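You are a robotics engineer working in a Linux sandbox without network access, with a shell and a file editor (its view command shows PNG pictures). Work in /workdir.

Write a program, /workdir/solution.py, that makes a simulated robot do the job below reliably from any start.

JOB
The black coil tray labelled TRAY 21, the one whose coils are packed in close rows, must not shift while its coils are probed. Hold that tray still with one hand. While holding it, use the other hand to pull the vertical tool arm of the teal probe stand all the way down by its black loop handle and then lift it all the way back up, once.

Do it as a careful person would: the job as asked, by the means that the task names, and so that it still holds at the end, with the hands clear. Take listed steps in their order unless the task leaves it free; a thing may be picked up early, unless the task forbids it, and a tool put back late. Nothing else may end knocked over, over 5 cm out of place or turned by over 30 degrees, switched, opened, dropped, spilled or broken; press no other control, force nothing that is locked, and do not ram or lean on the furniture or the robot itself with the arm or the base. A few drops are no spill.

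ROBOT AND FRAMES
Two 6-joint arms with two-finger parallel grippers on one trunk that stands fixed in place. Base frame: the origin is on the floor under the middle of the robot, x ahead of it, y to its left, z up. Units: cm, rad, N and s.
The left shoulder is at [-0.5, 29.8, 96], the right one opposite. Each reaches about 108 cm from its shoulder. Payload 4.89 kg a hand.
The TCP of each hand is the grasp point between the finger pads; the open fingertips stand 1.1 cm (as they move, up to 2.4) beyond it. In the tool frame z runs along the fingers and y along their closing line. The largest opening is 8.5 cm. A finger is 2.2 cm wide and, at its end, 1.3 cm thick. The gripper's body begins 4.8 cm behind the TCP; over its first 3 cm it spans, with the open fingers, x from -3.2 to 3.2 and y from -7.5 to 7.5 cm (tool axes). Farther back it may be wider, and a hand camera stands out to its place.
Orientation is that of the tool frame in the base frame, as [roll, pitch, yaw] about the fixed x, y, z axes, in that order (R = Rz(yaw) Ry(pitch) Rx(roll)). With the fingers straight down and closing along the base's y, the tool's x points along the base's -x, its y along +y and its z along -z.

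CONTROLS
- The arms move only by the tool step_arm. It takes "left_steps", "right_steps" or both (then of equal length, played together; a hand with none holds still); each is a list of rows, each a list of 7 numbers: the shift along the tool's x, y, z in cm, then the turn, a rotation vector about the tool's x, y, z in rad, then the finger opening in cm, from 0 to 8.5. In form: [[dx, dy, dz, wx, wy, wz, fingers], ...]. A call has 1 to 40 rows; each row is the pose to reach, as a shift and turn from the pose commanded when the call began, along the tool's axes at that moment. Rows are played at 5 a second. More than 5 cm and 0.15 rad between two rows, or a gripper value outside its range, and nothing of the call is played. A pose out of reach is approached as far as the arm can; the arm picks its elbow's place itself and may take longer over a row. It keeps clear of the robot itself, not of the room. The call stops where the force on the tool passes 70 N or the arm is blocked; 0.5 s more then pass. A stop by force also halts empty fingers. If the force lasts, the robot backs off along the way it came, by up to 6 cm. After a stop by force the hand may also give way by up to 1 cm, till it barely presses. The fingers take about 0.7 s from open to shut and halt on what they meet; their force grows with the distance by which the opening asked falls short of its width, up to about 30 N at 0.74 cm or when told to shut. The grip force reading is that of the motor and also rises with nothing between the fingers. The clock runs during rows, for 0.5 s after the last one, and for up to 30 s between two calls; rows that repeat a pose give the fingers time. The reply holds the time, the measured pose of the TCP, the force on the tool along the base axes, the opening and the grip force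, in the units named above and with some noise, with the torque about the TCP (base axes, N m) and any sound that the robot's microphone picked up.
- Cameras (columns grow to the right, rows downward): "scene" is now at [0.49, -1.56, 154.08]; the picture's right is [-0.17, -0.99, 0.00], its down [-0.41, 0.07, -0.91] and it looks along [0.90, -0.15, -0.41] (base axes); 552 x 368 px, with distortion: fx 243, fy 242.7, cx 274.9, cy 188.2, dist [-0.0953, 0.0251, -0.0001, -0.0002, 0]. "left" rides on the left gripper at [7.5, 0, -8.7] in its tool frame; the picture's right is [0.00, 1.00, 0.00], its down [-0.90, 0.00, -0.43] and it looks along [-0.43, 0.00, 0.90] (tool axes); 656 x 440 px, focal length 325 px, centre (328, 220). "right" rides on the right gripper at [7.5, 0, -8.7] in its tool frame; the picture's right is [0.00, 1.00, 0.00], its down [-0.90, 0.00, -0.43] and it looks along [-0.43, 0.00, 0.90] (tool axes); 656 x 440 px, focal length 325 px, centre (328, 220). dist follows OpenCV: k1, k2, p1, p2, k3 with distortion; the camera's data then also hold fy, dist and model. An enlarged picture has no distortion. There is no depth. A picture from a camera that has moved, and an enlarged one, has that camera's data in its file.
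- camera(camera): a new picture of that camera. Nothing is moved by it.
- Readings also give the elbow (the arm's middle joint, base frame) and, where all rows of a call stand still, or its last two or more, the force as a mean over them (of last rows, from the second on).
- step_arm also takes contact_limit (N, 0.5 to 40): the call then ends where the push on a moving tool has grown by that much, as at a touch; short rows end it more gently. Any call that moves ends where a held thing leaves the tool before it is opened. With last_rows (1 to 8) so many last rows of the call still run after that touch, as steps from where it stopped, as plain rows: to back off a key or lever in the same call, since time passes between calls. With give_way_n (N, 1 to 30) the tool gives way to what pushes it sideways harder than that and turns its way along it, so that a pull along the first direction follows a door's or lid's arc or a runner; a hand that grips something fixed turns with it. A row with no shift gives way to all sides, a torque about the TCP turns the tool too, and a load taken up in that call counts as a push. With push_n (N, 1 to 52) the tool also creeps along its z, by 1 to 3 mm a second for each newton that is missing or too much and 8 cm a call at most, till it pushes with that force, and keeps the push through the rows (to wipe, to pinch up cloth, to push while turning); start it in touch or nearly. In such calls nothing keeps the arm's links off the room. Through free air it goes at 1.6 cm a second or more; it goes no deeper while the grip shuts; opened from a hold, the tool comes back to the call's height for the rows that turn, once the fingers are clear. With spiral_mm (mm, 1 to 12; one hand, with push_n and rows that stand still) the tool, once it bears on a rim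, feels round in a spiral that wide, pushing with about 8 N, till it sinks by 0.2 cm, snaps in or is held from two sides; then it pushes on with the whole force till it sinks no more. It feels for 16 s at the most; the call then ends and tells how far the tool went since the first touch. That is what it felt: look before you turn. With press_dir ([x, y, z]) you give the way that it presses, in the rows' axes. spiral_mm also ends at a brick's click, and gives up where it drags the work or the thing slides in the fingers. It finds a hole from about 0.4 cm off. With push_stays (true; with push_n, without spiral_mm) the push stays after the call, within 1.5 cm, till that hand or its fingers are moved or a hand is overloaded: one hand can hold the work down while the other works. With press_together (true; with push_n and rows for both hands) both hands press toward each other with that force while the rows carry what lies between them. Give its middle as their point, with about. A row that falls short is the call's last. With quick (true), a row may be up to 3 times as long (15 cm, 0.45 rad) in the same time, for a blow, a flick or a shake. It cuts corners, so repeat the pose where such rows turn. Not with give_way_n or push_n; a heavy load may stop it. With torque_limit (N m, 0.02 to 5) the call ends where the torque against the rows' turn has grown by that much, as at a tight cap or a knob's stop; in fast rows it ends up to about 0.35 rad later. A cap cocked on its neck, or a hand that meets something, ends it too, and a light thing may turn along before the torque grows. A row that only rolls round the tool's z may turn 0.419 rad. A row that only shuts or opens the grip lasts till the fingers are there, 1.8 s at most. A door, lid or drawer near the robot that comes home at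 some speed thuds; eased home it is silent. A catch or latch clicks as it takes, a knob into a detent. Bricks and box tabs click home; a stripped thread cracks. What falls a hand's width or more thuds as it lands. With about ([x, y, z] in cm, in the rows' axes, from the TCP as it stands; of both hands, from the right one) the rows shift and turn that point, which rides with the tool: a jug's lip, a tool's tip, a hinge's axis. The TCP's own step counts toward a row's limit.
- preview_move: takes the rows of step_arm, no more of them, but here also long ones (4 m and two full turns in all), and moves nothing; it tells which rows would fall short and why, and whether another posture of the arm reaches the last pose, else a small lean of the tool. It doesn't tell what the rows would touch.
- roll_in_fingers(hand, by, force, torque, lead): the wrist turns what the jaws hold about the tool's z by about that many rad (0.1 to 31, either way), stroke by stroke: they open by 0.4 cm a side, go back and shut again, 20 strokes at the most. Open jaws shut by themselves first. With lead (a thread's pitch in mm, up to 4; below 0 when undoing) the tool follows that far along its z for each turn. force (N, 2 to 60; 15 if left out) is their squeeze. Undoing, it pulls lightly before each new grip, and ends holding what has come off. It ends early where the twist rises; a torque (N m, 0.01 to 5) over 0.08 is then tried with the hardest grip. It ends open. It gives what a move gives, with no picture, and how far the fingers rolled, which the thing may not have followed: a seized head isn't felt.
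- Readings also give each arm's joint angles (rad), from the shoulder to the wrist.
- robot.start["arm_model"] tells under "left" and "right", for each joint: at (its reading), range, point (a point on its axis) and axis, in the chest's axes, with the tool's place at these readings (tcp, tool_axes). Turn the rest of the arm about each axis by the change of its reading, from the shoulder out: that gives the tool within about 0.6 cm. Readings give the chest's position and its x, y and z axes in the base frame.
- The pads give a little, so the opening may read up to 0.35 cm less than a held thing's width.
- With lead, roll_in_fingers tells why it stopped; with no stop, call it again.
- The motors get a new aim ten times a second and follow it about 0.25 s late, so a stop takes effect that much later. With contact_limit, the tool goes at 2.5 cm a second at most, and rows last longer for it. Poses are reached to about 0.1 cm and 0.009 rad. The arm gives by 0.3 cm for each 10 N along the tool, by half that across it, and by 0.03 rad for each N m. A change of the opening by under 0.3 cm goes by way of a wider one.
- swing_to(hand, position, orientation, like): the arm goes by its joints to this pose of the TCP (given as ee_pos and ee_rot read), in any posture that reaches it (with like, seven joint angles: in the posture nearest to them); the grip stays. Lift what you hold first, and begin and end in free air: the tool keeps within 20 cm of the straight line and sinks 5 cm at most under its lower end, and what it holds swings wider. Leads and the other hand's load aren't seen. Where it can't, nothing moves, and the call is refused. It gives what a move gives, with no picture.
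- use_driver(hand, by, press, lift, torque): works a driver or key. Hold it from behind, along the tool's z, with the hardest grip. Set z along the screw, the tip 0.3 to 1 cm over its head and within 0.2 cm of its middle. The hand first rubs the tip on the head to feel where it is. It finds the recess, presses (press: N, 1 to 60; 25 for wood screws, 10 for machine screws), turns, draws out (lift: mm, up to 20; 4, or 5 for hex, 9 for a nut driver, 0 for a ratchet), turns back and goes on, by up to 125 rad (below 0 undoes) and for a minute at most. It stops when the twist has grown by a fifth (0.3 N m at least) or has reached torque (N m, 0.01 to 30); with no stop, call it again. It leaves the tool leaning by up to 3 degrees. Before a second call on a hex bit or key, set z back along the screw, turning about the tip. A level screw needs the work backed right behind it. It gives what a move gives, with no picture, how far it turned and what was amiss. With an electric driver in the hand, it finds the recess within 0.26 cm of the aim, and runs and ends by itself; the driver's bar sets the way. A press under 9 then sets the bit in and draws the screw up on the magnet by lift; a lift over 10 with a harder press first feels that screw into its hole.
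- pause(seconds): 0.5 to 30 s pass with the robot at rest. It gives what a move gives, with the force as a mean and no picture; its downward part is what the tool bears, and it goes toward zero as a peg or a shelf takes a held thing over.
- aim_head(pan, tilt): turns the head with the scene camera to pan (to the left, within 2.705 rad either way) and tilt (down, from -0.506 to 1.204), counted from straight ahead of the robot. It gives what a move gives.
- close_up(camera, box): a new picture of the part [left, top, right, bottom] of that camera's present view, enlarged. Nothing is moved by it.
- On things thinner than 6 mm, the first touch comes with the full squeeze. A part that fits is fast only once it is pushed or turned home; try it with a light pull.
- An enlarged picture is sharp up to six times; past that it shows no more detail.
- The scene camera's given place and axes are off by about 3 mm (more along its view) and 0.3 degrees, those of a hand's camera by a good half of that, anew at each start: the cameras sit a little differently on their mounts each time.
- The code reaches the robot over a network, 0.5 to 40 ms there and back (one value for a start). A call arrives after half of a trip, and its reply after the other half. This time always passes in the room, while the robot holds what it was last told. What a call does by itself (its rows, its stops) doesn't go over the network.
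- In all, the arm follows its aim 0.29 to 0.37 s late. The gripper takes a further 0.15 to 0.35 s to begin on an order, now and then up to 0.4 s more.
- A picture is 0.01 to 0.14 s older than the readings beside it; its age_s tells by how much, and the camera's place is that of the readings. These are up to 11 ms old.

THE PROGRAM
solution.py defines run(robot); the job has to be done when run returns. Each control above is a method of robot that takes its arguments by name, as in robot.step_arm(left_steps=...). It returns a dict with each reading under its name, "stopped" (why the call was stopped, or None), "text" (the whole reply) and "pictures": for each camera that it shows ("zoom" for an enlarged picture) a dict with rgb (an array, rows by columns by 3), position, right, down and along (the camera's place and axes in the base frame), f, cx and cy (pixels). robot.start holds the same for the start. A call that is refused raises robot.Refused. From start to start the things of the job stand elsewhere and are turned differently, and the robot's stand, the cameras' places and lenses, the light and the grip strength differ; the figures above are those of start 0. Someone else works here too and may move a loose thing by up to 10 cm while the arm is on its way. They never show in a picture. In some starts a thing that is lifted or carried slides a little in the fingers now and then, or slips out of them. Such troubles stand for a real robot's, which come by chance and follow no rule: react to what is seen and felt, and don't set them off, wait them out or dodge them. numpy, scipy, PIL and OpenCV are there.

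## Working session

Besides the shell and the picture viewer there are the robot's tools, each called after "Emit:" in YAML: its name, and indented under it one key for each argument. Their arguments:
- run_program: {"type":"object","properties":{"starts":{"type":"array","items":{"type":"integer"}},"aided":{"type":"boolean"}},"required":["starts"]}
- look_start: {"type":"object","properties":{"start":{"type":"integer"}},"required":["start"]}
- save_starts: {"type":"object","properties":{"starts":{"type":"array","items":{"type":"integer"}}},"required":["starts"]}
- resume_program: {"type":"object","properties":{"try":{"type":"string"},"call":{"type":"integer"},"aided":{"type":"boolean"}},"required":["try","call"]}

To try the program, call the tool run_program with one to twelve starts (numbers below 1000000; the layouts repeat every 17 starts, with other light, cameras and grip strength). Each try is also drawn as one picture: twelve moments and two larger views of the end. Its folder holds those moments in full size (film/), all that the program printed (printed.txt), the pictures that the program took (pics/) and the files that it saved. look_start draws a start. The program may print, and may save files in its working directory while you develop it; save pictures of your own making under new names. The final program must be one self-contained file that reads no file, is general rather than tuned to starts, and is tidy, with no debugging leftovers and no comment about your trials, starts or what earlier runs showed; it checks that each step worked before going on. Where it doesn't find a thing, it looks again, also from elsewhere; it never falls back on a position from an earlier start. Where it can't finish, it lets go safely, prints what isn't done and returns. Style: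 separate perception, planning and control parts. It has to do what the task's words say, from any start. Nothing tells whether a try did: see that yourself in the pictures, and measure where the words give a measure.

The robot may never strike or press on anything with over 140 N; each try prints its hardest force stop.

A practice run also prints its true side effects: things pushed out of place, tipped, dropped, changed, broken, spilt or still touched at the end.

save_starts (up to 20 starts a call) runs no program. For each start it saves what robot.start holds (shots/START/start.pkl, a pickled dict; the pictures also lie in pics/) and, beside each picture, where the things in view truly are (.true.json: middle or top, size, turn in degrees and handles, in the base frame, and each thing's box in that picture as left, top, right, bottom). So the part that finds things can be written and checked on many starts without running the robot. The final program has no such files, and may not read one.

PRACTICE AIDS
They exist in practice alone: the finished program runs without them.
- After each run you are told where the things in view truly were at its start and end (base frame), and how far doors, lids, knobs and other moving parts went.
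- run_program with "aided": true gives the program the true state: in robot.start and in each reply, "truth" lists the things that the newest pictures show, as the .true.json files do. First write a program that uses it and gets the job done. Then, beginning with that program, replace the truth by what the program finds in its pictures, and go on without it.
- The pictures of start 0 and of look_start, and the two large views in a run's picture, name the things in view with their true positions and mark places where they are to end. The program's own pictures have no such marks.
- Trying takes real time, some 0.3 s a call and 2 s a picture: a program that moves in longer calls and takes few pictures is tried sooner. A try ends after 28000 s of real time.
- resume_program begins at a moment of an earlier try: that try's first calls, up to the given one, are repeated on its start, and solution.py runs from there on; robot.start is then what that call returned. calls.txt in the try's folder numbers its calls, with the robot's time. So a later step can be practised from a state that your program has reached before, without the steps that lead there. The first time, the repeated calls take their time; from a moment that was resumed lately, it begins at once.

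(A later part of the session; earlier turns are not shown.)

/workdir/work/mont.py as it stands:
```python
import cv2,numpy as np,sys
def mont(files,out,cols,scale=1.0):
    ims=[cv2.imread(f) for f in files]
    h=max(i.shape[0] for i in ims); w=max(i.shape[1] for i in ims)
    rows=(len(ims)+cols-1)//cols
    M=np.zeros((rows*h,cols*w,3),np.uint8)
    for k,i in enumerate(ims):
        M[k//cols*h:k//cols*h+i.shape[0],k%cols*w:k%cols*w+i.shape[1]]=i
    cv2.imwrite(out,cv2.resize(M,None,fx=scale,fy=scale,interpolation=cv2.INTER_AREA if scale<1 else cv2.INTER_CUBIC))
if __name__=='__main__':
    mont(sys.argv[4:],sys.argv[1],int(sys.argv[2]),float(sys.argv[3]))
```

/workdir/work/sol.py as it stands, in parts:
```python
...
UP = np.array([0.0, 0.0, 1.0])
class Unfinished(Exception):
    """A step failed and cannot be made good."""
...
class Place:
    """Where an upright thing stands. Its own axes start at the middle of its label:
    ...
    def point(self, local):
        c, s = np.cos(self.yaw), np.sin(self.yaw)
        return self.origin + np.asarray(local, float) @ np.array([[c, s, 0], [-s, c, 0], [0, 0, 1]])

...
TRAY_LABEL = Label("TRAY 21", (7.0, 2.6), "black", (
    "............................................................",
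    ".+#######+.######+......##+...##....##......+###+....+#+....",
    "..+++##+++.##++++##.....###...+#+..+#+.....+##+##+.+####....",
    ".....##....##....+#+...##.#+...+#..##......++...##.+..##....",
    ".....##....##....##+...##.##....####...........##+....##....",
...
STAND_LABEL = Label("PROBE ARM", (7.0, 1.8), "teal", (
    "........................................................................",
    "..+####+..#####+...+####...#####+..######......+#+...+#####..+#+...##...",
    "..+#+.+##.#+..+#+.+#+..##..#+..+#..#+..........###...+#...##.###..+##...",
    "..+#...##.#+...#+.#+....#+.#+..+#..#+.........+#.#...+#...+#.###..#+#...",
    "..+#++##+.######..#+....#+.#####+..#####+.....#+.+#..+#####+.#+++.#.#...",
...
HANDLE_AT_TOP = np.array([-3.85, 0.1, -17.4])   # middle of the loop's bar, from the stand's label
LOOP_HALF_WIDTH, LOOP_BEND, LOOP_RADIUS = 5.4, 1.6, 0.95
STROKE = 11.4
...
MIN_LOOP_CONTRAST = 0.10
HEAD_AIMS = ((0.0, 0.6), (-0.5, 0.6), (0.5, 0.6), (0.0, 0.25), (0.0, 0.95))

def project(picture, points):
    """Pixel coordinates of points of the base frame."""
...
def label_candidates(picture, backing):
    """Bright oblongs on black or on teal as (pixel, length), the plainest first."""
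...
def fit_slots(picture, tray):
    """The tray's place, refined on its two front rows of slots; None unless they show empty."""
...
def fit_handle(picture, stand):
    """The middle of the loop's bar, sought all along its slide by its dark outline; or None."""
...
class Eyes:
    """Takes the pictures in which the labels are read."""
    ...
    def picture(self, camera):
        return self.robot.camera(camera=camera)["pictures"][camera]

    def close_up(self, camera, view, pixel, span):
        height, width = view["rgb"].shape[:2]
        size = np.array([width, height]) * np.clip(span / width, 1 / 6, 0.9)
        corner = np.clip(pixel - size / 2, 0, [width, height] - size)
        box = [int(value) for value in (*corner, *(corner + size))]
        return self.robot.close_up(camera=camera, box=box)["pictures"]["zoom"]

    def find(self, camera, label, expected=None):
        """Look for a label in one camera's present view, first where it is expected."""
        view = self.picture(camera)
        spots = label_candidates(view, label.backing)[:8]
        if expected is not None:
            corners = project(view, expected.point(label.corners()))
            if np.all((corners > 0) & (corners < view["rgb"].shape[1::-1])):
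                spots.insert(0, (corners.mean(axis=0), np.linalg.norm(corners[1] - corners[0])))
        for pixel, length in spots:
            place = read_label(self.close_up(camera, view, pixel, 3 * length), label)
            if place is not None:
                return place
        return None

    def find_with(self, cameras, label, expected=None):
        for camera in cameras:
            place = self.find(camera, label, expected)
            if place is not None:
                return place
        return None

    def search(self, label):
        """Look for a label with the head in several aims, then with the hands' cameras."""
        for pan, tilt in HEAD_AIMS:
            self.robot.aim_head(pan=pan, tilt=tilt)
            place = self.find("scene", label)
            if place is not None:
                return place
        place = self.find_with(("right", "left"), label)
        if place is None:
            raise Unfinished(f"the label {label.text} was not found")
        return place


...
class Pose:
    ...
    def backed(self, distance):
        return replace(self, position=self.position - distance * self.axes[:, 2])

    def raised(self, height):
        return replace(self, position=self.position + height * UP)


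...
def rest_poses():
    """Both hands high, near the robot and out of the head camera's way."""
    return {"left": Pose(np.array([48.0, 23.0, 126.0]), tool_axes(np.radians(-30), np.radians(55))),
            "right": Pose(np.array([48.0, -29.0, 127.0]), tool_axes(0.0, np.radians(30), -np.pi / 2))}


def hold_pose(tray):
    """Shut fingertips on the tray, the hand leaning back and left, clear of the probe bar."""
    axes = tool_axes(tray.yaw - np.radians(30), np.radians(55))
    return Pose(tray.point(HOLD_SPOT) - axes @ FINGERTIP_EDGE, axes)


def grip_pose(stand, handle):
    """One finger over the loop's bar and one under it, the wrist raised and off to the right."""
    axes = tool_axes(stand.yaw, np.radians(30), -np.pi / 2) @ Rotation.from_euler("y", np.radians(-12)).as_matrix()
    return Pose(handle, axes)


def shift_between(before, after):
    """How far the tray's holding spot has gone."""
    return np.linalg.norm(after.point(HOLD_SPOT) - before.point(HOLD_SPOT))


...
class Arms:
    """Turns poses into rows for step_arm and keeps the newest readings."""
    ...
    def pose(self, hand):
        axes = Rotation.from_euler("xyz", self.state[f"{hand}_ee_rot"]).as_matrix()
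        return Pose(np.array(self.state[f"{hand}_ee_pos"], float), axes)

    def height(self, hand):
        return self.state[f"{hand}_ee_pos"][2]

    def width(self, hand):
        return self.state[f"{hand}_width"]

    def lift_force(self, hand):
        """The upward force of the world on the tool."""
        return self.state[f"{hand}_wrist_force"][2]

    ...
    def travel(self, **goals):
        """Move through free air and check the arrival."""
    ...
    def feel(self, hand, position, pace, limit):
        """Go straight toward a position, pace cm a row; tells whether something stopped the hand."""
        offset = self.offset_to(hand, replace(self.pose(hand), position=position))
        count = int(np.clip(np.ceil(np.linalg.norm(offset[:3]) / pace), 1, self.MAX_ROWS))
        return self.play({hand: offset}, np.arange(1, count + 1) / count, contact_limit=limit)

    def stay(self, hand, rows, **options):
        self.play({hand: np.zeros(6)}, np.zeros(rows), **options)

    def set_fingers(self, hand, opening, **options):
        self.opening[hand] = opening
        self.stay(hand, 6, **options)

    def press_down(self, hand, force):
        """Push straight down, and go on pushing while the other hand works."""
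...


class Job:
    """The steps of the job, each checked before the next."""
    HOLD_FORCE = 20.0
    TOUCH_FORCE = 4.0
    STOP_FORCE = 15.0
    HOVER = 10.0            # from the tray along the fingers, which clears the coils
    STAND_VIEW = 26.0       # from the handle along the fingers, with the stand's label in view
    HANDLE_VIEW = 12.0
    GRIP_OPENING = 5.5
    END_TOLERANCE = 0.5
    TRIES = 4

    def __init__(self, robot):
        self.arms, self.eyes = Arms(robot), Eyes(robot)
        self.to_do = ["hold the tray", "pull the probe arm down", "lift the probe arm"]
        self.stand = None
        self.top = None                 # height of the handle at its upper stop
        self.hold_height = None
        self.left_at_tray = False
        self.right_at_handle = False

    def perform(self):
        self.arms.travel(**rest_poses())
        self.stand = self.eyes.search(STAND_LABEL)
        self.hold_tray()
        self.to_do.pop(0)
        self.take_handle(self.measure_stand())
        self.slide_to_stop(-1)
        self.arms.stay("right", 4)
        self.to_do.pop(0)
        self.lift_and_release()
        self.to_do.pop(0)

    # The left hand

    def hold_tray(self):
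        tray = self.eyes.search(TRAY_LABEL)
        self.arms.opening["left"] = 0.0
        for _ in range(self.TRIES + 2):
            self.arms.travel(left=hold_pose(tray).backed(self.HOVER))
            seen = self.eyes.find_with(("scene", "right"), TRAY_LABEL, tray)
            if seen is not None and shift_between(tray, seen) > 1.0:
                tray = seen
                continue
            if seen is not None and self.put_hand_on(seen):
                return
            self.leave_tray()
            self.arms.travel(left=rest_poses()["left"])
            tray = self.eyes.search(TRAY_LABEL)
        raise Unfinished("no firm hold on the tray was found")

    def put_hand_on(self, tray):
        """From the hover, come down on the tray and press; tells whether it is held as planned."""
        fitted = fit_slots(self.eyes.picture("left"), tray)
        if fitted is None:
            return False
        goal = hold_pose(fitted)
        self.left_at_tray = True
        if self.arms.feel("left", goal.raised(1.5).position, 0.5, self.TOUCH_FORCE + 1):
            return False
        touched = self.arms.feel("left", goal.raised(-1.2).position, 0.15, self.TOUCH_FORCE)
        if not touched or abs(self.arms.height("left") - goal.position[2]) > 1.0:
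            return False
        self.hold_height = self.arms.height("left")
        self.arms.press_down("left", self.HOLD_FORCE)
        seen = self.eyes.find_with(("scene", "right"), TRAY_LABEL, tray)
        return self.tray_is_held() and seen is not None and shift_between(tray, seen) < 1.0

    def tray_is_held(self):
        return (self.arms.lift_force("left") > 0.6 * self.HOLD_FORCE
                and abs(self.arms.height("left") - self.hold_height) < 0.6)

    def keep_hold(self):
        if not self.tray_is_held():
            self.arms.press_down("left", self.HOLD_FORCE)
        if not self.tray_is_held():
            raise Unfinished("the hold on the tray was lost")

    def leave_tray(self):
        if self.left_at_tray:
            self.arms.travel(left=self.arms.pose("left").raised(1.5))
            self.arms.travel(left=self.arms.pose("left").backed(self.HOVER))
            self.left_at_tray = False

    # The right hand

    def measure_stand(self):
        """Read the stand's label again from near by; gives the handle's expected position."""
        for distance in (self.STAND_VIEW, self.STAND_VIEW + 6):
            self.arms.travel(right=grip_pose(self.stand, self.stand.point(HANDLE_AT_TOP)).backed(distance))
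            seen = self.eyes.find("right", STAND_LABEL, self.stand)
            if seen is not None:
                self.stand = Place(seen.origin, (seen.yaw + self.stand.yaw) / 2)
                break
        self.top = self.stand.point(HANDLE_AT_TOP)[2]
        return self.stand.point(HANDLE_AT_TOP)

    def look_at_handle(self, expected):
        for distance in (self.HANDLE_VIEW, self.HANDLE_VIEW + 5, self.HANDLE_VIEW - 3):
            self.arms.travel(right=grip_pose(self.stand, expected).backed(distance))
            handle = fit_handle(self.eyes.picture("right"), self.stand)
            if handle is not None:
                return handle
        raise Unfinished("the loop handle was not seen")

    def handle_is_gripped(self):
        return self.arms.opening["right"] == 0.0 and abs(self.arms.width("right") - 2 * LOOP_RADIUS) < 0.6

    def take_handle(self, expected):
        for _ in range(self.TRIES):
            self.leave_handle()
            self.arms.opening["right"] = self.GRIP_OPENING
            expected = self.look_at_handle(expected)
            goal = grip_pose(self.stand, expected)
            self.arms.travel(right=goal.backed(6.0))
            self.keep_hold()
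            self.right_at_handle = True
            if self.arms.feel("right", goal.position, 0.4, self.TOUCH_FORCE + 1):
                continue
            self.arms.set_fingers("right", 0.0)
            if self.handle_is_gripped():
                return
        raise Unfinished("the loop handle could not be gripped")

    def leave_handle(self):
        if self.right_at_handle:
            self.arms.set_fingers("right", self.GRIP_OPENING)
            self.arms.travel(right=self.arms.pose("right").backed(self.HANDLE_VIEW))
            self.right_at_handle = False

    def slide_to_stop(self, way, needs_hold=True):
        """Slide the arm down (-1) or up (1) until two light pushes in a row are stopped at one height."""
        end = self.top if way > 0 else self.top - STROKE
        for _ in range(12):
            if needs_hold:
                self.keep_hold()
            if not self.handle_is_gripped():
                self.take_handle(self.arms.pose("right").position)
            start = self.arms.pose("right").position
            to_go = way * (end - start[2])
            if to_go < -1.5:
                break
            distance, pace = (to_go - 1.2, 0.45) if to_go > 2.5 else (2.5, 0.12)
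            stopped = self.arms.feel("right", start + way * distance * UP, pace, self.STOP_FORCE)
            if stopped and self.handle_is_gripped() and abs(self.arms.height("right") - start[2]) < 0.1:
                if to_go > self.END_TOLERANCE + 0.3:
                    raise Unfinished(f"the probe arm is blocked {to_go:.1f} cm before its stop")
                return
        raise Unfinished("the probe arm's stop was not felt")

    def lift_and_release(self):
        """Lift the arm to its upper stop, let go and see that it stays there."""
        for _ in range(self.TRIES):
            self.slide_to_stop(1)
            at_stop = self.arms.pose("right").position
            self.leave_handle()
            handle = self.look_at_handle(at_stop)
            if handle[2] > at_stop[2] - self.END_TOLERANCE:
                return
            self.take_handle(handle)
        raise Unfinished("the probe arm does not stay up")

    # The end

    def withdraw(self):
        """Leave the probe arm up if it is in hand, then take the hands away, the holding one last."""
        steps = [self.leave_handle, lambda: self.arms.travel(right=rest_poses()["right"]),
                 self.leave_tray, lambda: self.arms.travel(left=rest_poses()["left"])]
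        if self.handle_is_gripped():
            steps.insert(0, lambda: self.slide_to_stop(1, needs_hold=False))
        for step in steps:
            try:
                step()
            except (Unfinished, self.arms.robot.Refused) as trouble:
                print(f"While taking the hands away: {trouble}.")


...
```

```bash
cd /workdir; cat runs/007_start20/trace.txt; for s in 17 18 20 21 22 23 24 25; do echo == $s; grep -E "label|slots|handle" runs/007_start$s/trace.txt | tr -s ' ' | tr '\n' ';' | sed 's/array//g;s/label //g'; echo; done
python3 work/mont.py work/a.png 4 0.7 $(for s in 17 18 20 21 22 23 24 25; do ls runs/007_start$s/pics/*left.png | tail -1; done) $(for s in 17 18 20 21 22 23 24 25; do ls runs/007_start$s/pics/*right.png | tail -1; done)
```

```text
  5.7 l+r  L [47.97, 22.98, 125.95] [0.6, 0.8, -0.5] R [48.02, -28.98, 127.03] [0.0, 0.0, -0.3] 8.54  
 label PROBE ARM f 1616 None
 label PROBE ARM f 1702 (array([ 81.24, -13.07, 116.03]), -1.5)
 label TRAY 21 f 1792 (array([ 93.79, -15.44,  86.13]), 3.7)
 14.7 l  L [74.31, -1.61, 103.0] [0.1, -0.5, 0.4] R [48.01, -28.98, 127.03] [-0.4, 0.4, 0.2] 8.54  
 label TRAY 21 f 1794 (array([ 93.74, -15.43,  86.2 ]), 3.7)
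 slots (array([ 93.28, -15.27,  85.96]), 4.3)
 20.5 l cont L [78.82, -4.1, 96.11] [0.4, 0.0, 0.1] R [48.01, -28.98, 127.03] [0.2, -0.1, 1.0] 8.54  
 23.9 l cont L [78.76, -4.05, 94.58] [0.4, -0.1, 1.0] R [48.01, -28.98, 127.03] [0.3, -0.7, 0.2] 8.54 and): the force on the tool changed 
 26.6 l push,push,pres L [78.73, -4.04, 94.56] [-0.5, 0.4, 19.1] R [47.96, -28.99, 127.06] [-0.5, -0.1, -0.3] 8.54  
 label TRAY 21 f 1794 (array([ 93.74, -15.43,  86.2 ]), 3.7)
 29.8 r  L [78.73, -4.04, 94.56] [-0.3, -0.8, 19.2] R [59.06, -17.92, 128.67] [0.2, 0.0, 0.4] 8.54  
 label PROBE ARM f 965 (array([ 80.55, -12.92, 116.13]), -1.0)
 32.8 r  L [78.73, -4.04, 94.56] [-1.2, 0.2, 18.4] R [70.36, -15.27, 121.98] [0.3, 0.1, -0.1] 5.52  
 handle [ 80.55 -12.9  115.87]
 35.4 r  L [78.73, -4.04, 94.56] [-0.5, 0.5, 19.8] R [75.42, -13.95, 118.82] [0.2, -0.8, 0.0] 5.52  
 39.2 r cont L [78.73, -4.04, 94.56] [-0.4, 0.1, 19.2] R [80.54, -12.99, 115.91] [0.2, -0.1, 0.2] 5.52  
 41.9 r  L [78.73, -4.04, 94.56] [0.0, 1.1, 18.7] R [80.58, -12.98, 116.06] [1.7, 0.2, 3.6] 1.78  
 47.2 r cont L [78.73, -4.04, 94.55] [0.8, 0.8, 18.9] R [80.53, -12.97, 106.15] [2.7, -2.1, 7.5] 1.78  
 52.0 r cont L [78.73, -4.04, 94.55] [-1.3, 0.9, 19.6] R [80.57, -12.98, 104.68] [1.2, 0.7, 1.8] 1.78 hand): the force on the tool change 
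 54.4 r cont L [78.73, -4.04, 94.55] [-0.1, -0.5, 19.6] R [80.57, -12.98, 104.68] [2.4, -0.3, 2.6] 1.78 and): the force on the tool changed 
 55.8 r  L [78.73, -4.04, 94.56] [-0.2, 0.3, 19.1] R [80.57, -12.98, 104.68] [4.9, 0.6, 3.0] 1.78  
 62.0 r cont L [78.73, -4.04, 94.56] [-0.4, 0.4, 20.4] R [80.55, -13.0, 114.77] [-0.2, -0.6, -1.0] 1.78  
 66.1 r cont L [78.73, -4.04, 94.56] [-1.1, -0.3, 18.9] R [80.55, -12.99, 116.09] [-0.7, 0.2, -0.3] 1.78 hand): the force on the tool change 
 68.3 r cont L [78.73, -4.04, 94.56] [-0.3, 0.4, 18.9] R [80.55, -12.99, 116.09] [0.2, -0.2, -0.6] 1.78 and): the force on the tool changed 
 71.7 r  L [78.73, -4.04, 94.55] [-0.4, -0.1, 18.9] R [80.55, -12.97, 115.96] [1.2, 0.1, -0.7] 5.52  
 73.8 r  L [78.73, -4.04, 94.55] [0.6, 0.6, 19.5] R [70.26, -15.28, 121.81] [-0.5, 0.2, -0.5] 5.52  
 75.4 r  L [78.73, -4.04, 94.55] [-0.3, 0.5, 19.7] R [70.38, -15.22, 122.02] [-0.1, -0.4, 0.3] 5.52  
 handle [ 80.55 -12.65 115.87]
 79.5 r  L [78.74, -4.04, 94.55] [-0.5, 0.6, 19.8] R [48.12, -29.1, 126.75] [-0.2, -0.6, -1.2] 5.52  
 81.2 l  L [78.83, -4.07, 94.81] [0.4, 0.9, -0.2] R [48.19, -29.08, 126.74] [0.4, -1.3, 0.6] 5.52  
 82.8 l  L [78.72, -4.07, 96.06] [0.2, -0.1, -1.0] R [48.19, -29.09, 126.74] [-0.3, 0.4, -0.8] 5.52  
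 84.7 l  L [73.49, -1.42, 104.13] [0.0, 0.0, 0.3] R [48.19, -29.08, 126.73] [-0.3, 0.8, -0.6] 5.52  
 89.2 l  L [47.82, 22.91, 125.99] [-0.3, -0.5, -0.3] R [48.19, -29.08, 126.74] [-0.1, 0.3, 0.6] 5.52  
== 17
 PROBE ARM f 1363 None; PROBE ARM f 1318 (([ 85.81, -3.15, 116.2 ]), -0.0); TRAY 21 f 1380 (([87.32, -5.06, 86.31]), -0.2); TRAY 21 f 1380 (([87.36, -5.09, 86.28]), -0.3); slots (([87.04, -4.26, 86.12]), -0.7); TRAY 21 f 1380 (([87.32, -5.08, 86.31]), -0.3); PROBE ARM f 969 (([ 85.52, -3.02, 115.93]), -1.1); handle [ 85.52 -3.06 115.83]; handle [ 85.52 -3.06 115.83];
== 18
 PROBE ARM f 1374 None; PROBE ARM f 1340 (([ 85.67, -7.11, 116.59]), 0.0); TRAY 21 f 1381 (([88.31, -9.62, 86.53]), 3.3); TRAY 21 f 1381 (([88.28, -9.64, 86.55]), 3.2); slots (([ 88.16, -10.71, 85.93]), 3.2); TRAY 21 f 1382 (([88.31, -9.67, 86.55]), 3.2); PROBE ARM f 960 (([ 85.46, -7.99, 116.09]), -0.9); handle [ 85.46 -8.02 115.91]; handle [ 85.46 -8.02 115.91];
== 20
 PROBE ARM f 1616 None; PROBE ARM f 1702 (([ 81.24, -13.07, 116.03]), -1.5); TRAY 21 f 1792 (([ 93.79, -15.44, 86.13]), 3.7); TRAY 21 f 1794 (([ 93.74, -15.43, 86.2 ]), 3.7); slots (([ 93.28, -15.27, 85.96]), 4.3); TRAY 21 f 1794 (([ 93.74, -15.43, 86.2 ]), 3.7); PROBE ARM f 965 (([ 80.55, -12.92, 116.13]), -1.0); handle [ 80.55 -12.9 115.87]; handle [ 80.55 -12.65 115.87];
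== 21
 PROBE ARM f 1507 None; PROBE ARM f 1670 (([ 75.96, -7.94, 115.78]), 0.4); TRAY 21 f 1736 (([89.98, -9.25, 85.96]), 0.1); TRAY 21 f 1744 (([90.05, -9.29, 85.88]), -0.1); slots (([90. , -9.01, 85.9 ]), -0.1); TRAY 21 f 1744 (([90.06, -9.29, 85.89]), -0.1); PROBE ARM f 969 (([ 75.5 , -7.78, 116.14]), -1.4); handle [ 75.5 -7.84 116.04]; handle [ 75.5 -7.84 116.04];
== 22
 PROBE ARM f 1645 (([ 80.92, -12.41, 116.1 ]), 1.0); TRAY 21 f 1729 (([ 95.28, -13.68, 86.05]), 0.2); TRAY 21 f 1732 (([ 95.18, -13.7 , 86.13]), 0.2); slots (([ 94.78, -13.66, 86.14]), 0.2); TRAY 21 f 1732 (([ 95.16, -13.7 , 86.14]), 0.2); PROBE ARM f 973 (([ 81. , -12.97, 116.07]), -0.8); handle [ 81. -12.79 115.81]; handle [ 81. -12.79 115.89];
== 23
 PROBE ARM f 1585 None; PROBE ARM f 1710 (([ 80.44, -12.96, 115.88]), -0.1); TRAY 21 f 1756 (([ 86.64, -15.15, 85.93]), -1.7); TRAY 21 f 1766 (([ 86.62, -15.19, 85.96]), -1.8); slots (([ 86.53, -15.03, 86.09]), -1.6); TRAY 21 f 1766 (([ 86.62, -15.16, 85.97]), -1.7); PROBE ARM f 965 (([ 80.86, -12.65, 116. ]), -0.8); handle [ 80.86 -12.42 115.74]; handle [ 80.86 -12.67 115.82];
== 24
 PROBE ARM f 1749 (([ 76.36, -12.7 , 116.34]), -0.5); TRAY 21 f 1836 (([ 90.53, -13.92, 86.45]), -0.0); TRAY 21 f 1836 (([ 90.57, -13.93, 86.41]), -0.0); slots (([ 90.06, -13.97, 85.94]), 0.3); TRAY 21 f 1836 (([ 90.57, -13.92, 86.42]), 0.0); PROBE ARM f 965 (([ 75.54, -12.78, 116.14]), -1.0); handle [ 75.54 -12.79 115.96]; handle [ 75.54 -12.79 115.96];
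== 25
 PROBE ARM f 1498 None; PROBE ARM f 1781 (([ 75.77, -2.61, 116.04]), 0.2); TRAY 21 f 1853 (([90.08, -3.9 , 86.08]), 0.1); TRAY 21 f 1846 (([90.11, -3.9 , 86.07]), 0.1); slots (([89.8 , -3.76, 86.39]), 0.2); TRAY 21 f 1846 (([90.1 , -3.9 , 86.08]), 0.1); PROBE ARM f 973 (([ 75.79, -2.86, 116.38]), -0.4); handle [ 75.79 -2.88 116.12]; handle [ 75.79 -2.63 116.04];
```

View /workdir/work/a.png

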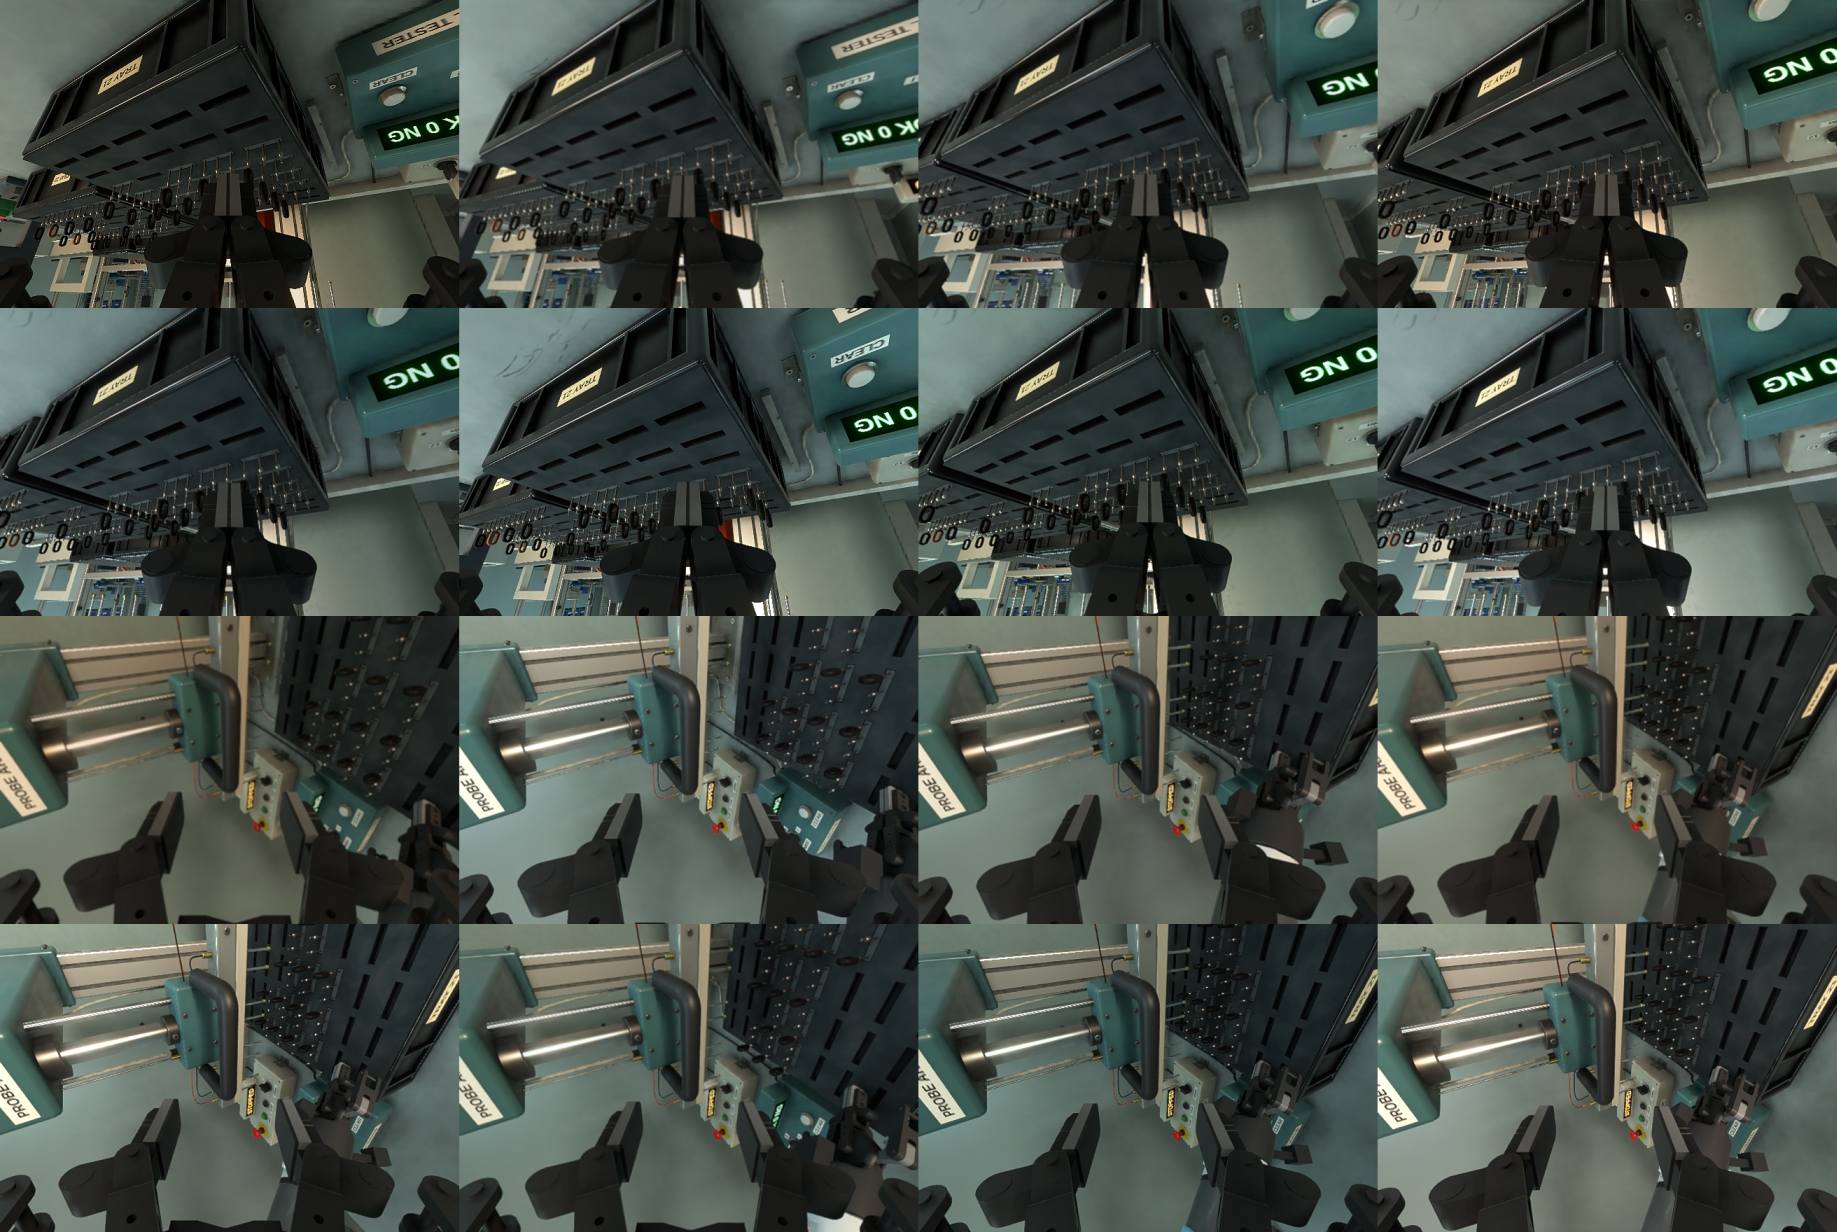

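```bash
cd /workdir; python3 - <<'E'
s=open('work/sol.py').read()
s=s[:s.index("class Job:")]+'''class Job:
    """The steps of the job, each checked before the next."""
    HOLD_FORCE = 20.0
    TOUCH_FORCE = 4.0
    STOP_FORCE = 15.0
    HOVER = 10.0            # back from the tray along the fingers, which clears the coils
    STAND_VIEW = 26.0       # back from the handle along the fingers, with the stand's label in view
    HANDLE_VIEW = 12.0
    GRIP_OPENING = 5.5
    MOVED = 1.0             # two sightings of the tray farther apart than this mean that it has moved
    END_TOLERANCE = 0.5
    TRIES = 4

    def __init__(self, robot):
        self.robot, self.arms, self.eyes = robot, Arms(robot), Eyes(robot)
        self.to_do = ["hold the tray still", "pull the probe arm all the way down", "lift it all the way up"]
        self.stand = None
        self.handle = None          # where the middle of the loop's bar was last seen or felt
        self.tray = None            # where the tray was seen when the hand took hold
        self.hold_height = None
        self.left_at_tray = False
        self.right_at_handle = False

    def perform(self):
        hold, pull, lift = self.to_do
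        self.arms.travel(**rest_poses())
        self.stand = self.eyes.search(STAND_LABEL)
        self.hold_tray()
        self.measure_stand()
        self.take_handle()
        bottom = self.slide_to_stop(-1)
        self.arms.stay("right", 4)
        self.to_do.remove(pull)
        top = self.lift_and_release()
        self.to_do.remove(lift)
        if top - bottom < STROKE - self.END_TOLERANCE:
            self.to_do.append(pull)
            raise Unfinished(f"the stroke was only {top - bottom:.1f} cm long")
        self.arms.travel(right=rest_poses()["right"])
        if not (self.tray_is_held() and self.tray_is_at(self.tray)):
            raise Unfinished("the tray is not seen held where it was")
        self.to_do.remove(hold)
        return top - bottom

    # The left hand

    def hold_tray(self):
        """Find the tray, hover over it, see that it is still there, and press it down."""
        tray = self.eyes.search(TRAY_LABEL)
        self.arms.opening["left"] = 0.0
        for _ in range(self.TRIES + 2):
            self.arms.travel(left=hold_pose(tray).backed(self.HOVER))
            seen = self.eyes.find_with(CAMERAS, TRAY_LABEL, tray)
            if seen is not None and shift_between(tray, seen) > self.MOVED:
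                tray = seen
                continue
            if seen is not None and self.put_hand_on(seen):
                self.tray = seen
                return
            self.leave_tray()
            self.arms.travel(left=rest_poses()["left"])
            tray = self.eyes.search(TRAY_LABEL)
        raise Unfinished("no firm hold on the tray was found")

    def put_hand_on(self, tray):
        """From the hover, come down on the tray and press; tells whether it is held as planned."""
        fitted = fit_slots(self.eyes.picture("left"), tray) or fit_slots(self.eyes.near("scene", tray, 45.0), tray)
        if fitted is None:
            return False
        goal = hold_pose(fitted)
        self.left_at_tray = True
        if self.arms.feel("left", goal.raised(1.5).position, 0.4, self.TOUCH_FORCE):
            return False
        touched = self.arms.feel("left", goal.raised(-1.2).position, 0.15, self.TOUCH_FORCE)
        if not touched or abs(self.arms.height("left") - goal.position[2]) > 1.0:
            return False
        self.hold_height = self.arms.height("left")
        self.arms.press_down("left", self.HOLD_FORCE)
        return self.tray_is_held() and self.tray_is_at(tray)

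    def tray_is_held(self):
        return (self.arms.upward_force("left") > 0.6 * self.HOLD_FORCE
                and abs(self.arms.height("left") - self.hold_height) < 0.6)

    def tray_is_at(self, place):
        seen = self.eyes.find_with(CAMERAS, TRAY_LABEL, place)
        return seen is not None and shift_between(place, seen) < self.MOVED

    def renew_hold(self):
        self.leave_handle()
        self.arms.travel(right=rest_poses()["right"])
        self.leave_tray()
        self.hold_tray()

    def leave_tray(self):
        if self.left_at_tray:
            self.arms.travel(left=self.arms.pose("left").raised(1.5))
            self.arms.travel(left=self.arms.pose("left").backed(self.HOVER))
            self.left_at_tray = False

    # The right hand

    def measure_stand(self):
        """Read the stand's label again from near by, with the hand that will grip its handle."""
        for distance in (self.STAND_VIEW, self.STAND_VIEW + 6):
            self.arms.travel(right=grip_pose(self.stand, self.stand.point(HANDLE_AT_TOP)).backed(distance))
            seen = self.eyes.find("right", STAND_LABEL, self.stand)
            if seen is not None:
                self.stand = Place(seen.origin, (seen.yaw + self.stand.yaw) / 2)
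                break
        self.handle = self.stand.point(HANDLE_AT_TOP)

    def look_at_handle(self):
        for distance in (self.HANDLE_VIEW, self.HANDLE_VIEW + 5, self.HANDLE_VIEW - 3):
            self.arms.travel(right=grip_pose(self.stand, self.handle).backed(distance))
            seen = fit_handle(self.eyes.picture("right"), self.stand)
            if seen is not None:
                self.handle = seen
                return
        raise Unfinished("the loop handle was not seen")

    def handle_is_gripped(self):
        return self.arms.opening["right"] == 0.0 and abs(self.arms.width("right") - 2 * LOOP_RADIUS) < 0.6

    def take_handle(self):
        for _ in range(self.TRIES):
            self.leave_handle()
            self.arms.opening["right"] = self.GRIP_OPENING
            self.look_at_handle()
            if not self.tray_is_held():
                self.renew_hold()
                continue
            goal = grip_pose(self.stand, self.handle)
            self.arms.travel(right=goal.backed(6.0))
            self.right_at_handle = True
            if self.arms.feel("right", goal.position, 0.4, self.TOUCH_FORCE + 1):
                continue
            self.arms.set_fingers("right", 0.0)
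            if self.handle_is_gripped():
                return
        raise Unfinished("the loop handle could not be gripped")

    def leave_handle(self):
        if self.right_at_handle:
            for _ in range(self.TRIES):
                self.arms.set_fingers("right", self.GRIP_OPENING)
                if self.arms.width("right") > self.GRIP_OPENING - 1:
                    break
            self.arms.travel(right=self.arms.pose("right").backed(self.HANDLE_VIEW))
            self.right_at_handle = False

    def slide_to_stop(self, way, needs_hold=True):
        """Slide the arm down (-1) or up (1) till a light push moves it no farther; gives that height."""
        end = self.stand.point(HANDLE_AT_TOP)[2] - (STROKE if way < 0 else 0.0)
        for _ in range(12):
            if needs_hold and not self.tray_is_held():
                self.renew_hold()
            if not self.handle_is_gripped():
                self.take_handle()
                continue
            start = self.arms.pose("right").position
            to_go = way * (end - start[2])
            if to_go < -1.5:
                break
            distance, pace = (to_go - 1.2, 0.45) if to_go > 2.5 else (2.5, 0.12)
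            stopped = self.arms.feel("right", start + way * distance * UP, pace, self.STOP_FORCE)
            if self.handle_is_gripped():
                self.handle = self.arms.pose("right").position
                if stopped and abs(self.handle[2] - start[2]) < 0.1:
                    if to_go > 3 * self.END_TOLERANCE:
                        raise Unfinished(f"the probe arm is blocked {to_go:.1f} cm before its stop")
                    return self.handle[2]
        raise Unfinished("the probe arm's stop was not felt")

    def lift_and_release(self):
        """Lift the arm to its upper stop, let go and see that it stays there; gives that height."""
        for _ in range(self.TRIES):
            top = self.slide_to_stop(1)
            self.leave_handle()
            self.look_at_handle()
            if self.handle[2] > top - 1.5 * self.END_TOLERANCE:
                return top
        raise Unfinished("the probe arm does not stay up")

    # The end

    def withdraw(self):
        """Leave the probe arm up if it is in hand, then take the hands away, the holding one last."""
        steps = [self.leave_handle, lambda: self.arms.travel(right=rest_poses()["right"]),
                 self.leave_tray, lambda: self.arms.travel(left=rest_poses()["left"])]
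        if self.handle_is_gripped():
            steps.insert(0, lambda: self.slide_to_stop(1, needs_hold=False))
        for step in steps:
            try:
                step()
            except (Unfinished, self.robot.Refused) as trouble:
                print(f"While taking the hands away: {trouble}.")


def run(robot):
    job = Job(robot)
    try:
        stroke = job.perform()
        print(f"Done: the probe arm went {stroke:.1f} cm down and back up while TRAY 21 was held still.")
    except (Unfinished, robot.Refused) as trouble:
        print(f"Not done: {', '.join(job.to_do)}; {trouble}.")
    finally:
        job.withdraw()
'''
s=s.replace("lift_force","upward_force")
s=s.replace("HEAD_AIMS = (","CAMERAS = (\"scene\", \"right\", \"left\")\nHEAD_AIMS = (")
s=s.replace('self.find_with(("right", "left"), label)','self.find_with(CAMERAS[1:], label)')
s=s.replace('''    def find(self, camera, label, expected=None):''','''    def near(self, camera, place, span):
        """A close-up that shows span cm around a thing's label."""
        view = self.picture(camera)
        distance = np.linalg.norm(place.origin - view["position"])
        return self.close_up(camera, view, project(view, place.origin), span * view["f"] / distance)

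    def find(self, camera, label, expected=None):''')
s=s.replace('''    def set_fingers(self, hand, opening, **options):
        self.opening[hand] = opening
        self.stay(hand, 6, **options)''','''    def set_fingers(self, hand, opening):
        self.opening[hand] = opening
        self.stay(hand, 6)''')
open('work/sol.py','w').write(s)
E
cat work/sol.py > solution.py; cat >> solution.py <<'E'


def run(robot):
    import pickle
    np.set_printoptions(precision=2, suppress=True, linewidth=170)
    T={t['name']:t for t in robot.start['truth']}
    H=np.array(T['vertical tool arm']['handles'][0]);C=np.array(T['test tray']['centre']);yaw=(np.radians(T['test tray']['yaw'])+np.pi)%np.pi-np.pi/2
    a,e=Arms(robot),Eyes(robot);a.travel(**rest_poses());robot.aim_head(pan=0,tilt=.6)
    out={'truth':(H,C,yaw),'z':[]}
    v=e.picture('scene');out['scene']=v
    for p,l in label_candidates(v,'black')[:3]: out['z'].append(e.close_up('scene',v,p,3*l))
    tr=Place(Place(C,yaw).point([-18.6,0,-1]),yaw)
    out['near']=e.near('scene',tr,45.)
    for cam in('right','left'):
        out[cam]=e.picture(cam)
    for lab in (STAND_LABEL,TRAY_LABEL):
        p=e.find('right',lab);print('right',lab.text,None if p is None else (p.point(HANDLE_AT_TOP)-H if lab is STAND_LABEL else p.point([18.6,0,1])-C))
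    pickle.dump(out,open('data.pkl','wb'))
E
```

```text
(no output)
```

Emit:
run_program:
  starts: [8,14,2,5,11,3]
  aided: true

```text
start 8: the program ran to its end; ended at 11 s after 26 calls; force stops 0; side effects: none; picture: runs/008_start8/film.png
truly, at the start (base frame, cm): test tray middle [90.0, -4.0, 86.0], turned -90.0 degrees; vertical tool arm middle [82.8, -2.9, 119.8], slid to 0.0 (shut 0.0, open 11.4)
truly, at the end (base frame, cm): test tray middle [90.0, -4.0, 86.0], turned -90.0 degrees; vertical tool arm middle [82.8, -2.9, 119.8], slid to 0.0 (shut 0.0, open 11.4); first test probe middle [83.4, 10.4, 108.0], slid to -0.0 (shut 0.0, open 0.6); tenth test probe middle [83.4, -16.0, 108.0], slid to -0.0 (shut 0.0, open 0.6); second test probe middle [83.4, 8.4, 108.0], slid to -0.0 (shut 0.0, open 0.6); ninth test probe middle [83.4, -14.0, 108.0], slid to -0.0 (shut 0.0, open 0.6); coil part middle [74.8, -28.8, 94.1], turned -90.0 degrees; coil part middle [74.7, -34.9, 94.1], turned -91.0 degrees; coil part middle [74.6, -41.0, 94.1], turned -91.0 degrees
truly, parts that move: vertical tool arm slides from 0 (shut) to 114 (open) mm: 0 at the start, 0 to 0 on the way, 0 at the end; tenth test probe slides from 0 (shut) to 6 (open) mm: -0 at the start, -0 to -0 on the way, -0 at the end; ninth test probe slides from 0 (shut) to 6 (open) mm: -0 at the start, -0 to -0 on the way, -0 at the end; first test probe slides from 0 (shut) to 6 (open) mm: -0 at the start, -0 to -0 on the way, -0 at the end; second test probe slides from 0 (shut) to 6 (open) mm: -0 at the start, -0 to -0 on the way, -0 at the end; third test probe slides from 0 (shut) to 6 (open) mm: -0 at the start, -0 to -0 on the way, -0 at the end; fourth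 test probe slides from 0 (shut) to 6 (open) mm: -0 at the start, -0 to -0 on the way, -0 at the end
right PROBE ARM None
right TRAY 21 None

start 14: the program ran to its end; ended at 10 s after 21 calls; force stops 0; side effects: none; picture: runs/008_start14/film.png
truly, at the start (base frame, cm): test tray middle [100.0, -4.0, 86.0], turned -90.0 degrees; vertical tool arm middle [92.8, -2.9, 119.8], slid to 0.0 (shut 0.0, open 11.4)
truly, at the end (base frame, cm): test tray middle [100.0, -4.0, 86.0], turned -90.0 degrees; vertical tool arm middle [92.8, -2.9, 119.8], slid to 0.0 (shut 0.0, open 11.4)
truly, parts that move: vertical tool arm slides from 0 (shut) to 114 (open) mm: 0 at the start, 0 to 0 on the way, 0 at the end
right PROBE ARM None
right TRAY 21 [-0.33 -0.33  0.93]

start 2: the program ran to its end; ended at 11 s after 26 calls; force stops 0; side effects: none; picture: runs/008_start2/film.png
truly, at the start (base frame, cm): test tray middle [68.5, -9.5, 86.0], turned -93.0 degrees; vertical tool arm middle [82.8, -7.9, 119.8], slid to 0.0 (shut 0.0, open 11.4); coil part middle [61.2, -21.1, 94.1], turned -93.0 degrees; coil part middle [65.6, -21.4, 94.1], turned -93.0 degrees
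truly, at the end (base frame, cm): test tray middle [68.5, -9.5, 86.0], turned -93.0 degrees; vertical tool arm middle [82.8, -7.9, 119.8], slid to 0.0 (shut 0.0, open 11.4); coil part middle [61.2, -21.1, 94.1], turned -93.0 degrees; coil part middle [65.6, -21.4, 94.1], turned -93.0 degrees; coil part middle [66.0, -15.3, 94.1], turned -93.0 degrees; coil part middle [70.0, -21.6, 94.1], turned -93.0 degrees; tenth test probe middle [83.4, -21.0, 108.0], slid to -0.0 (shut 0.0, open 0.6); coil part middle [62.6, 3.3, 94.1], turned -93.0 degrees; coil part middle [61.9, -8.9, 94.1], turned -93.0 degrees; ninth test probe middle [83.4, -19.0, 108.0], slid to -0.0 (shut 0.0, open 0.6); coil part middle [70.4, -15.5, 94.1], turned -93.0 degrees; eighth test probe middle [83.4, -14.9, 108.0], slid to -0.0 (shut 0.0, open 0.6); coil part middle [66.3, -9.2, 94.1], turned -94.0 degrees; coil part middle [67.0, 3.0, 94.1], turned -93.0 degrees; coil part middle [74.8, -33.8, 94.1], turned -90.0 degrees; first test probe middle [83.4, 5.4, 108.0], slid to -0.0 (shut 0.0, open 0.6)
truly, parts that move: vertical tool arm slides from 0 (shut) to 114 (open) mm: 0 at the start, 0 to 0 on the way, 0 at the end; eighth test probe slides from 0 (shut) to 6 (open) mm: -0 at the start, -0 to -0 on the way, -0 at the end; seventh test probe slides from 0 (shut) to 6 (open) mm: -0 at the start, -0 to -0 on the way, -0 at the end; first test probe slides from 0 (shut) to 6 (open) mm: -0 at the start, -0 to -0 on the way, -0 at the end; second test probe slides from 0 (shut) to 6 (open) mm: -0 at the start, -0 to -0 on the way, -0 at the end; tenth test probe slides from 0 (shut) to 6 (open) mm: -0 at the start, -0 to -0 on the way, -0 at the end; ninth test probe slides from 0 (shut) to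 6 (open) mm: -0 at the start, -0 to -0 on the way, -0 at the end
right PROBE ARM None
right TRAY 21 None

start 5: the program ran to its end; ended at 9 s after 15 calls; force stops 0; side effects: none; picture: runs/008_start5/film.png
truly, at the start (base frame, cm): test tray middle [95.0, -14.0, 86.0], turned -90.0 degrees; vertical tool arm middle [87.8, -12.9, 119.8], slid to 0.0 (shut 0.0, open 11.4)
truly, at the end (base frame, cm): test tray middle [95.0, -14.0, 86.0], turned -90.0 degrees; vertical tool arm middle [87.8, -12.9, 119.8], slid to 0.0 (shut 0.0, open 11.4); tenth test probe middle [88.4, -26.0, 108.0], slid to -0.0 (shut 0.0, open 0.6)
truly, parts that move: vertical tool arm slides from 0 (shut) to 114 (open) mm: 0 at the start, 0 to 0 on the way, 0 at the end; tenth test probe slides from 0 (shut) to 6 (open) mm: -0 at the start, -0 to -0 on the way, -0 at the end
right PROBE ARM [0.05 0.18 0.22]
right TRAY 21 [0.02 0.2  0.29]

start 11: the program ran to its end; ended at 10 s after 21 calls; force stops 0; side effects: none; picture: runs/008_start11/film.png
truly, at the start (base frame, cm): test tray middle [100.0, -4.0, 86.0], turned -90.0 degrees; vertical tool arm middle [92.8, -2.9, 119.8], slid to 0.0 (shut 0.0, open 11.4)
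truly, at the end (base frame, cm): test tray middle [100.0, -4.0, 86.0], turned -90.0 degrees; vertical tool arm middle [92.8, -2.9, 119.8], slid to 0.0 (shut 0.0, open 11.4)
truly, parts that move: vertical tool arm slides from 0 (shut) to 114 (open) mm: 0 at the start, 0 to 0 on the way, 0 at the end
right PROBE ARM None
right TRAY 21 [-0.33 -0.13  0.54]

start 3: the program ran to its end; ended at 9 s after 15 calls; force stops 0; side effects: none; picture: runs/008_start3/film.png
truly, at the start (base frame, cm): test tray middle [93.4, -15.1, 86.0], turned -86.0 degrees; vertical tool arm middle [87.8, -12.9, 119.8], slid to 0.0 (shut 0.0, open 11.4)
truly, at the end (base frame, cm): test tray middle [93.4, -15.1, 86.0], turned -86.0 degrees; vertical tool arm middle [87.8, -12.9, 119.8], slid to 0.0 (shut 0.0, open 11.4); ninth test probe middle [88.4, -24.0, 108.0], slid to -0.0 (shut 0.0, open 0.6)
truly, parts that move: vertical tool arm slides from 0 (shut) to 114 (open) mm: 0 at the start, 0 to 0 on the way, 0 at the end; ninth test probe slides from 0 (shut) to 6 (open) mm: -0 at the start, -0 to -0 on the way, -0 at the end
right PROBE ARM [ 0.5  -0.   -0.12]
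right TRAY 21 [ 0.42 -0.09 -0.05]
```

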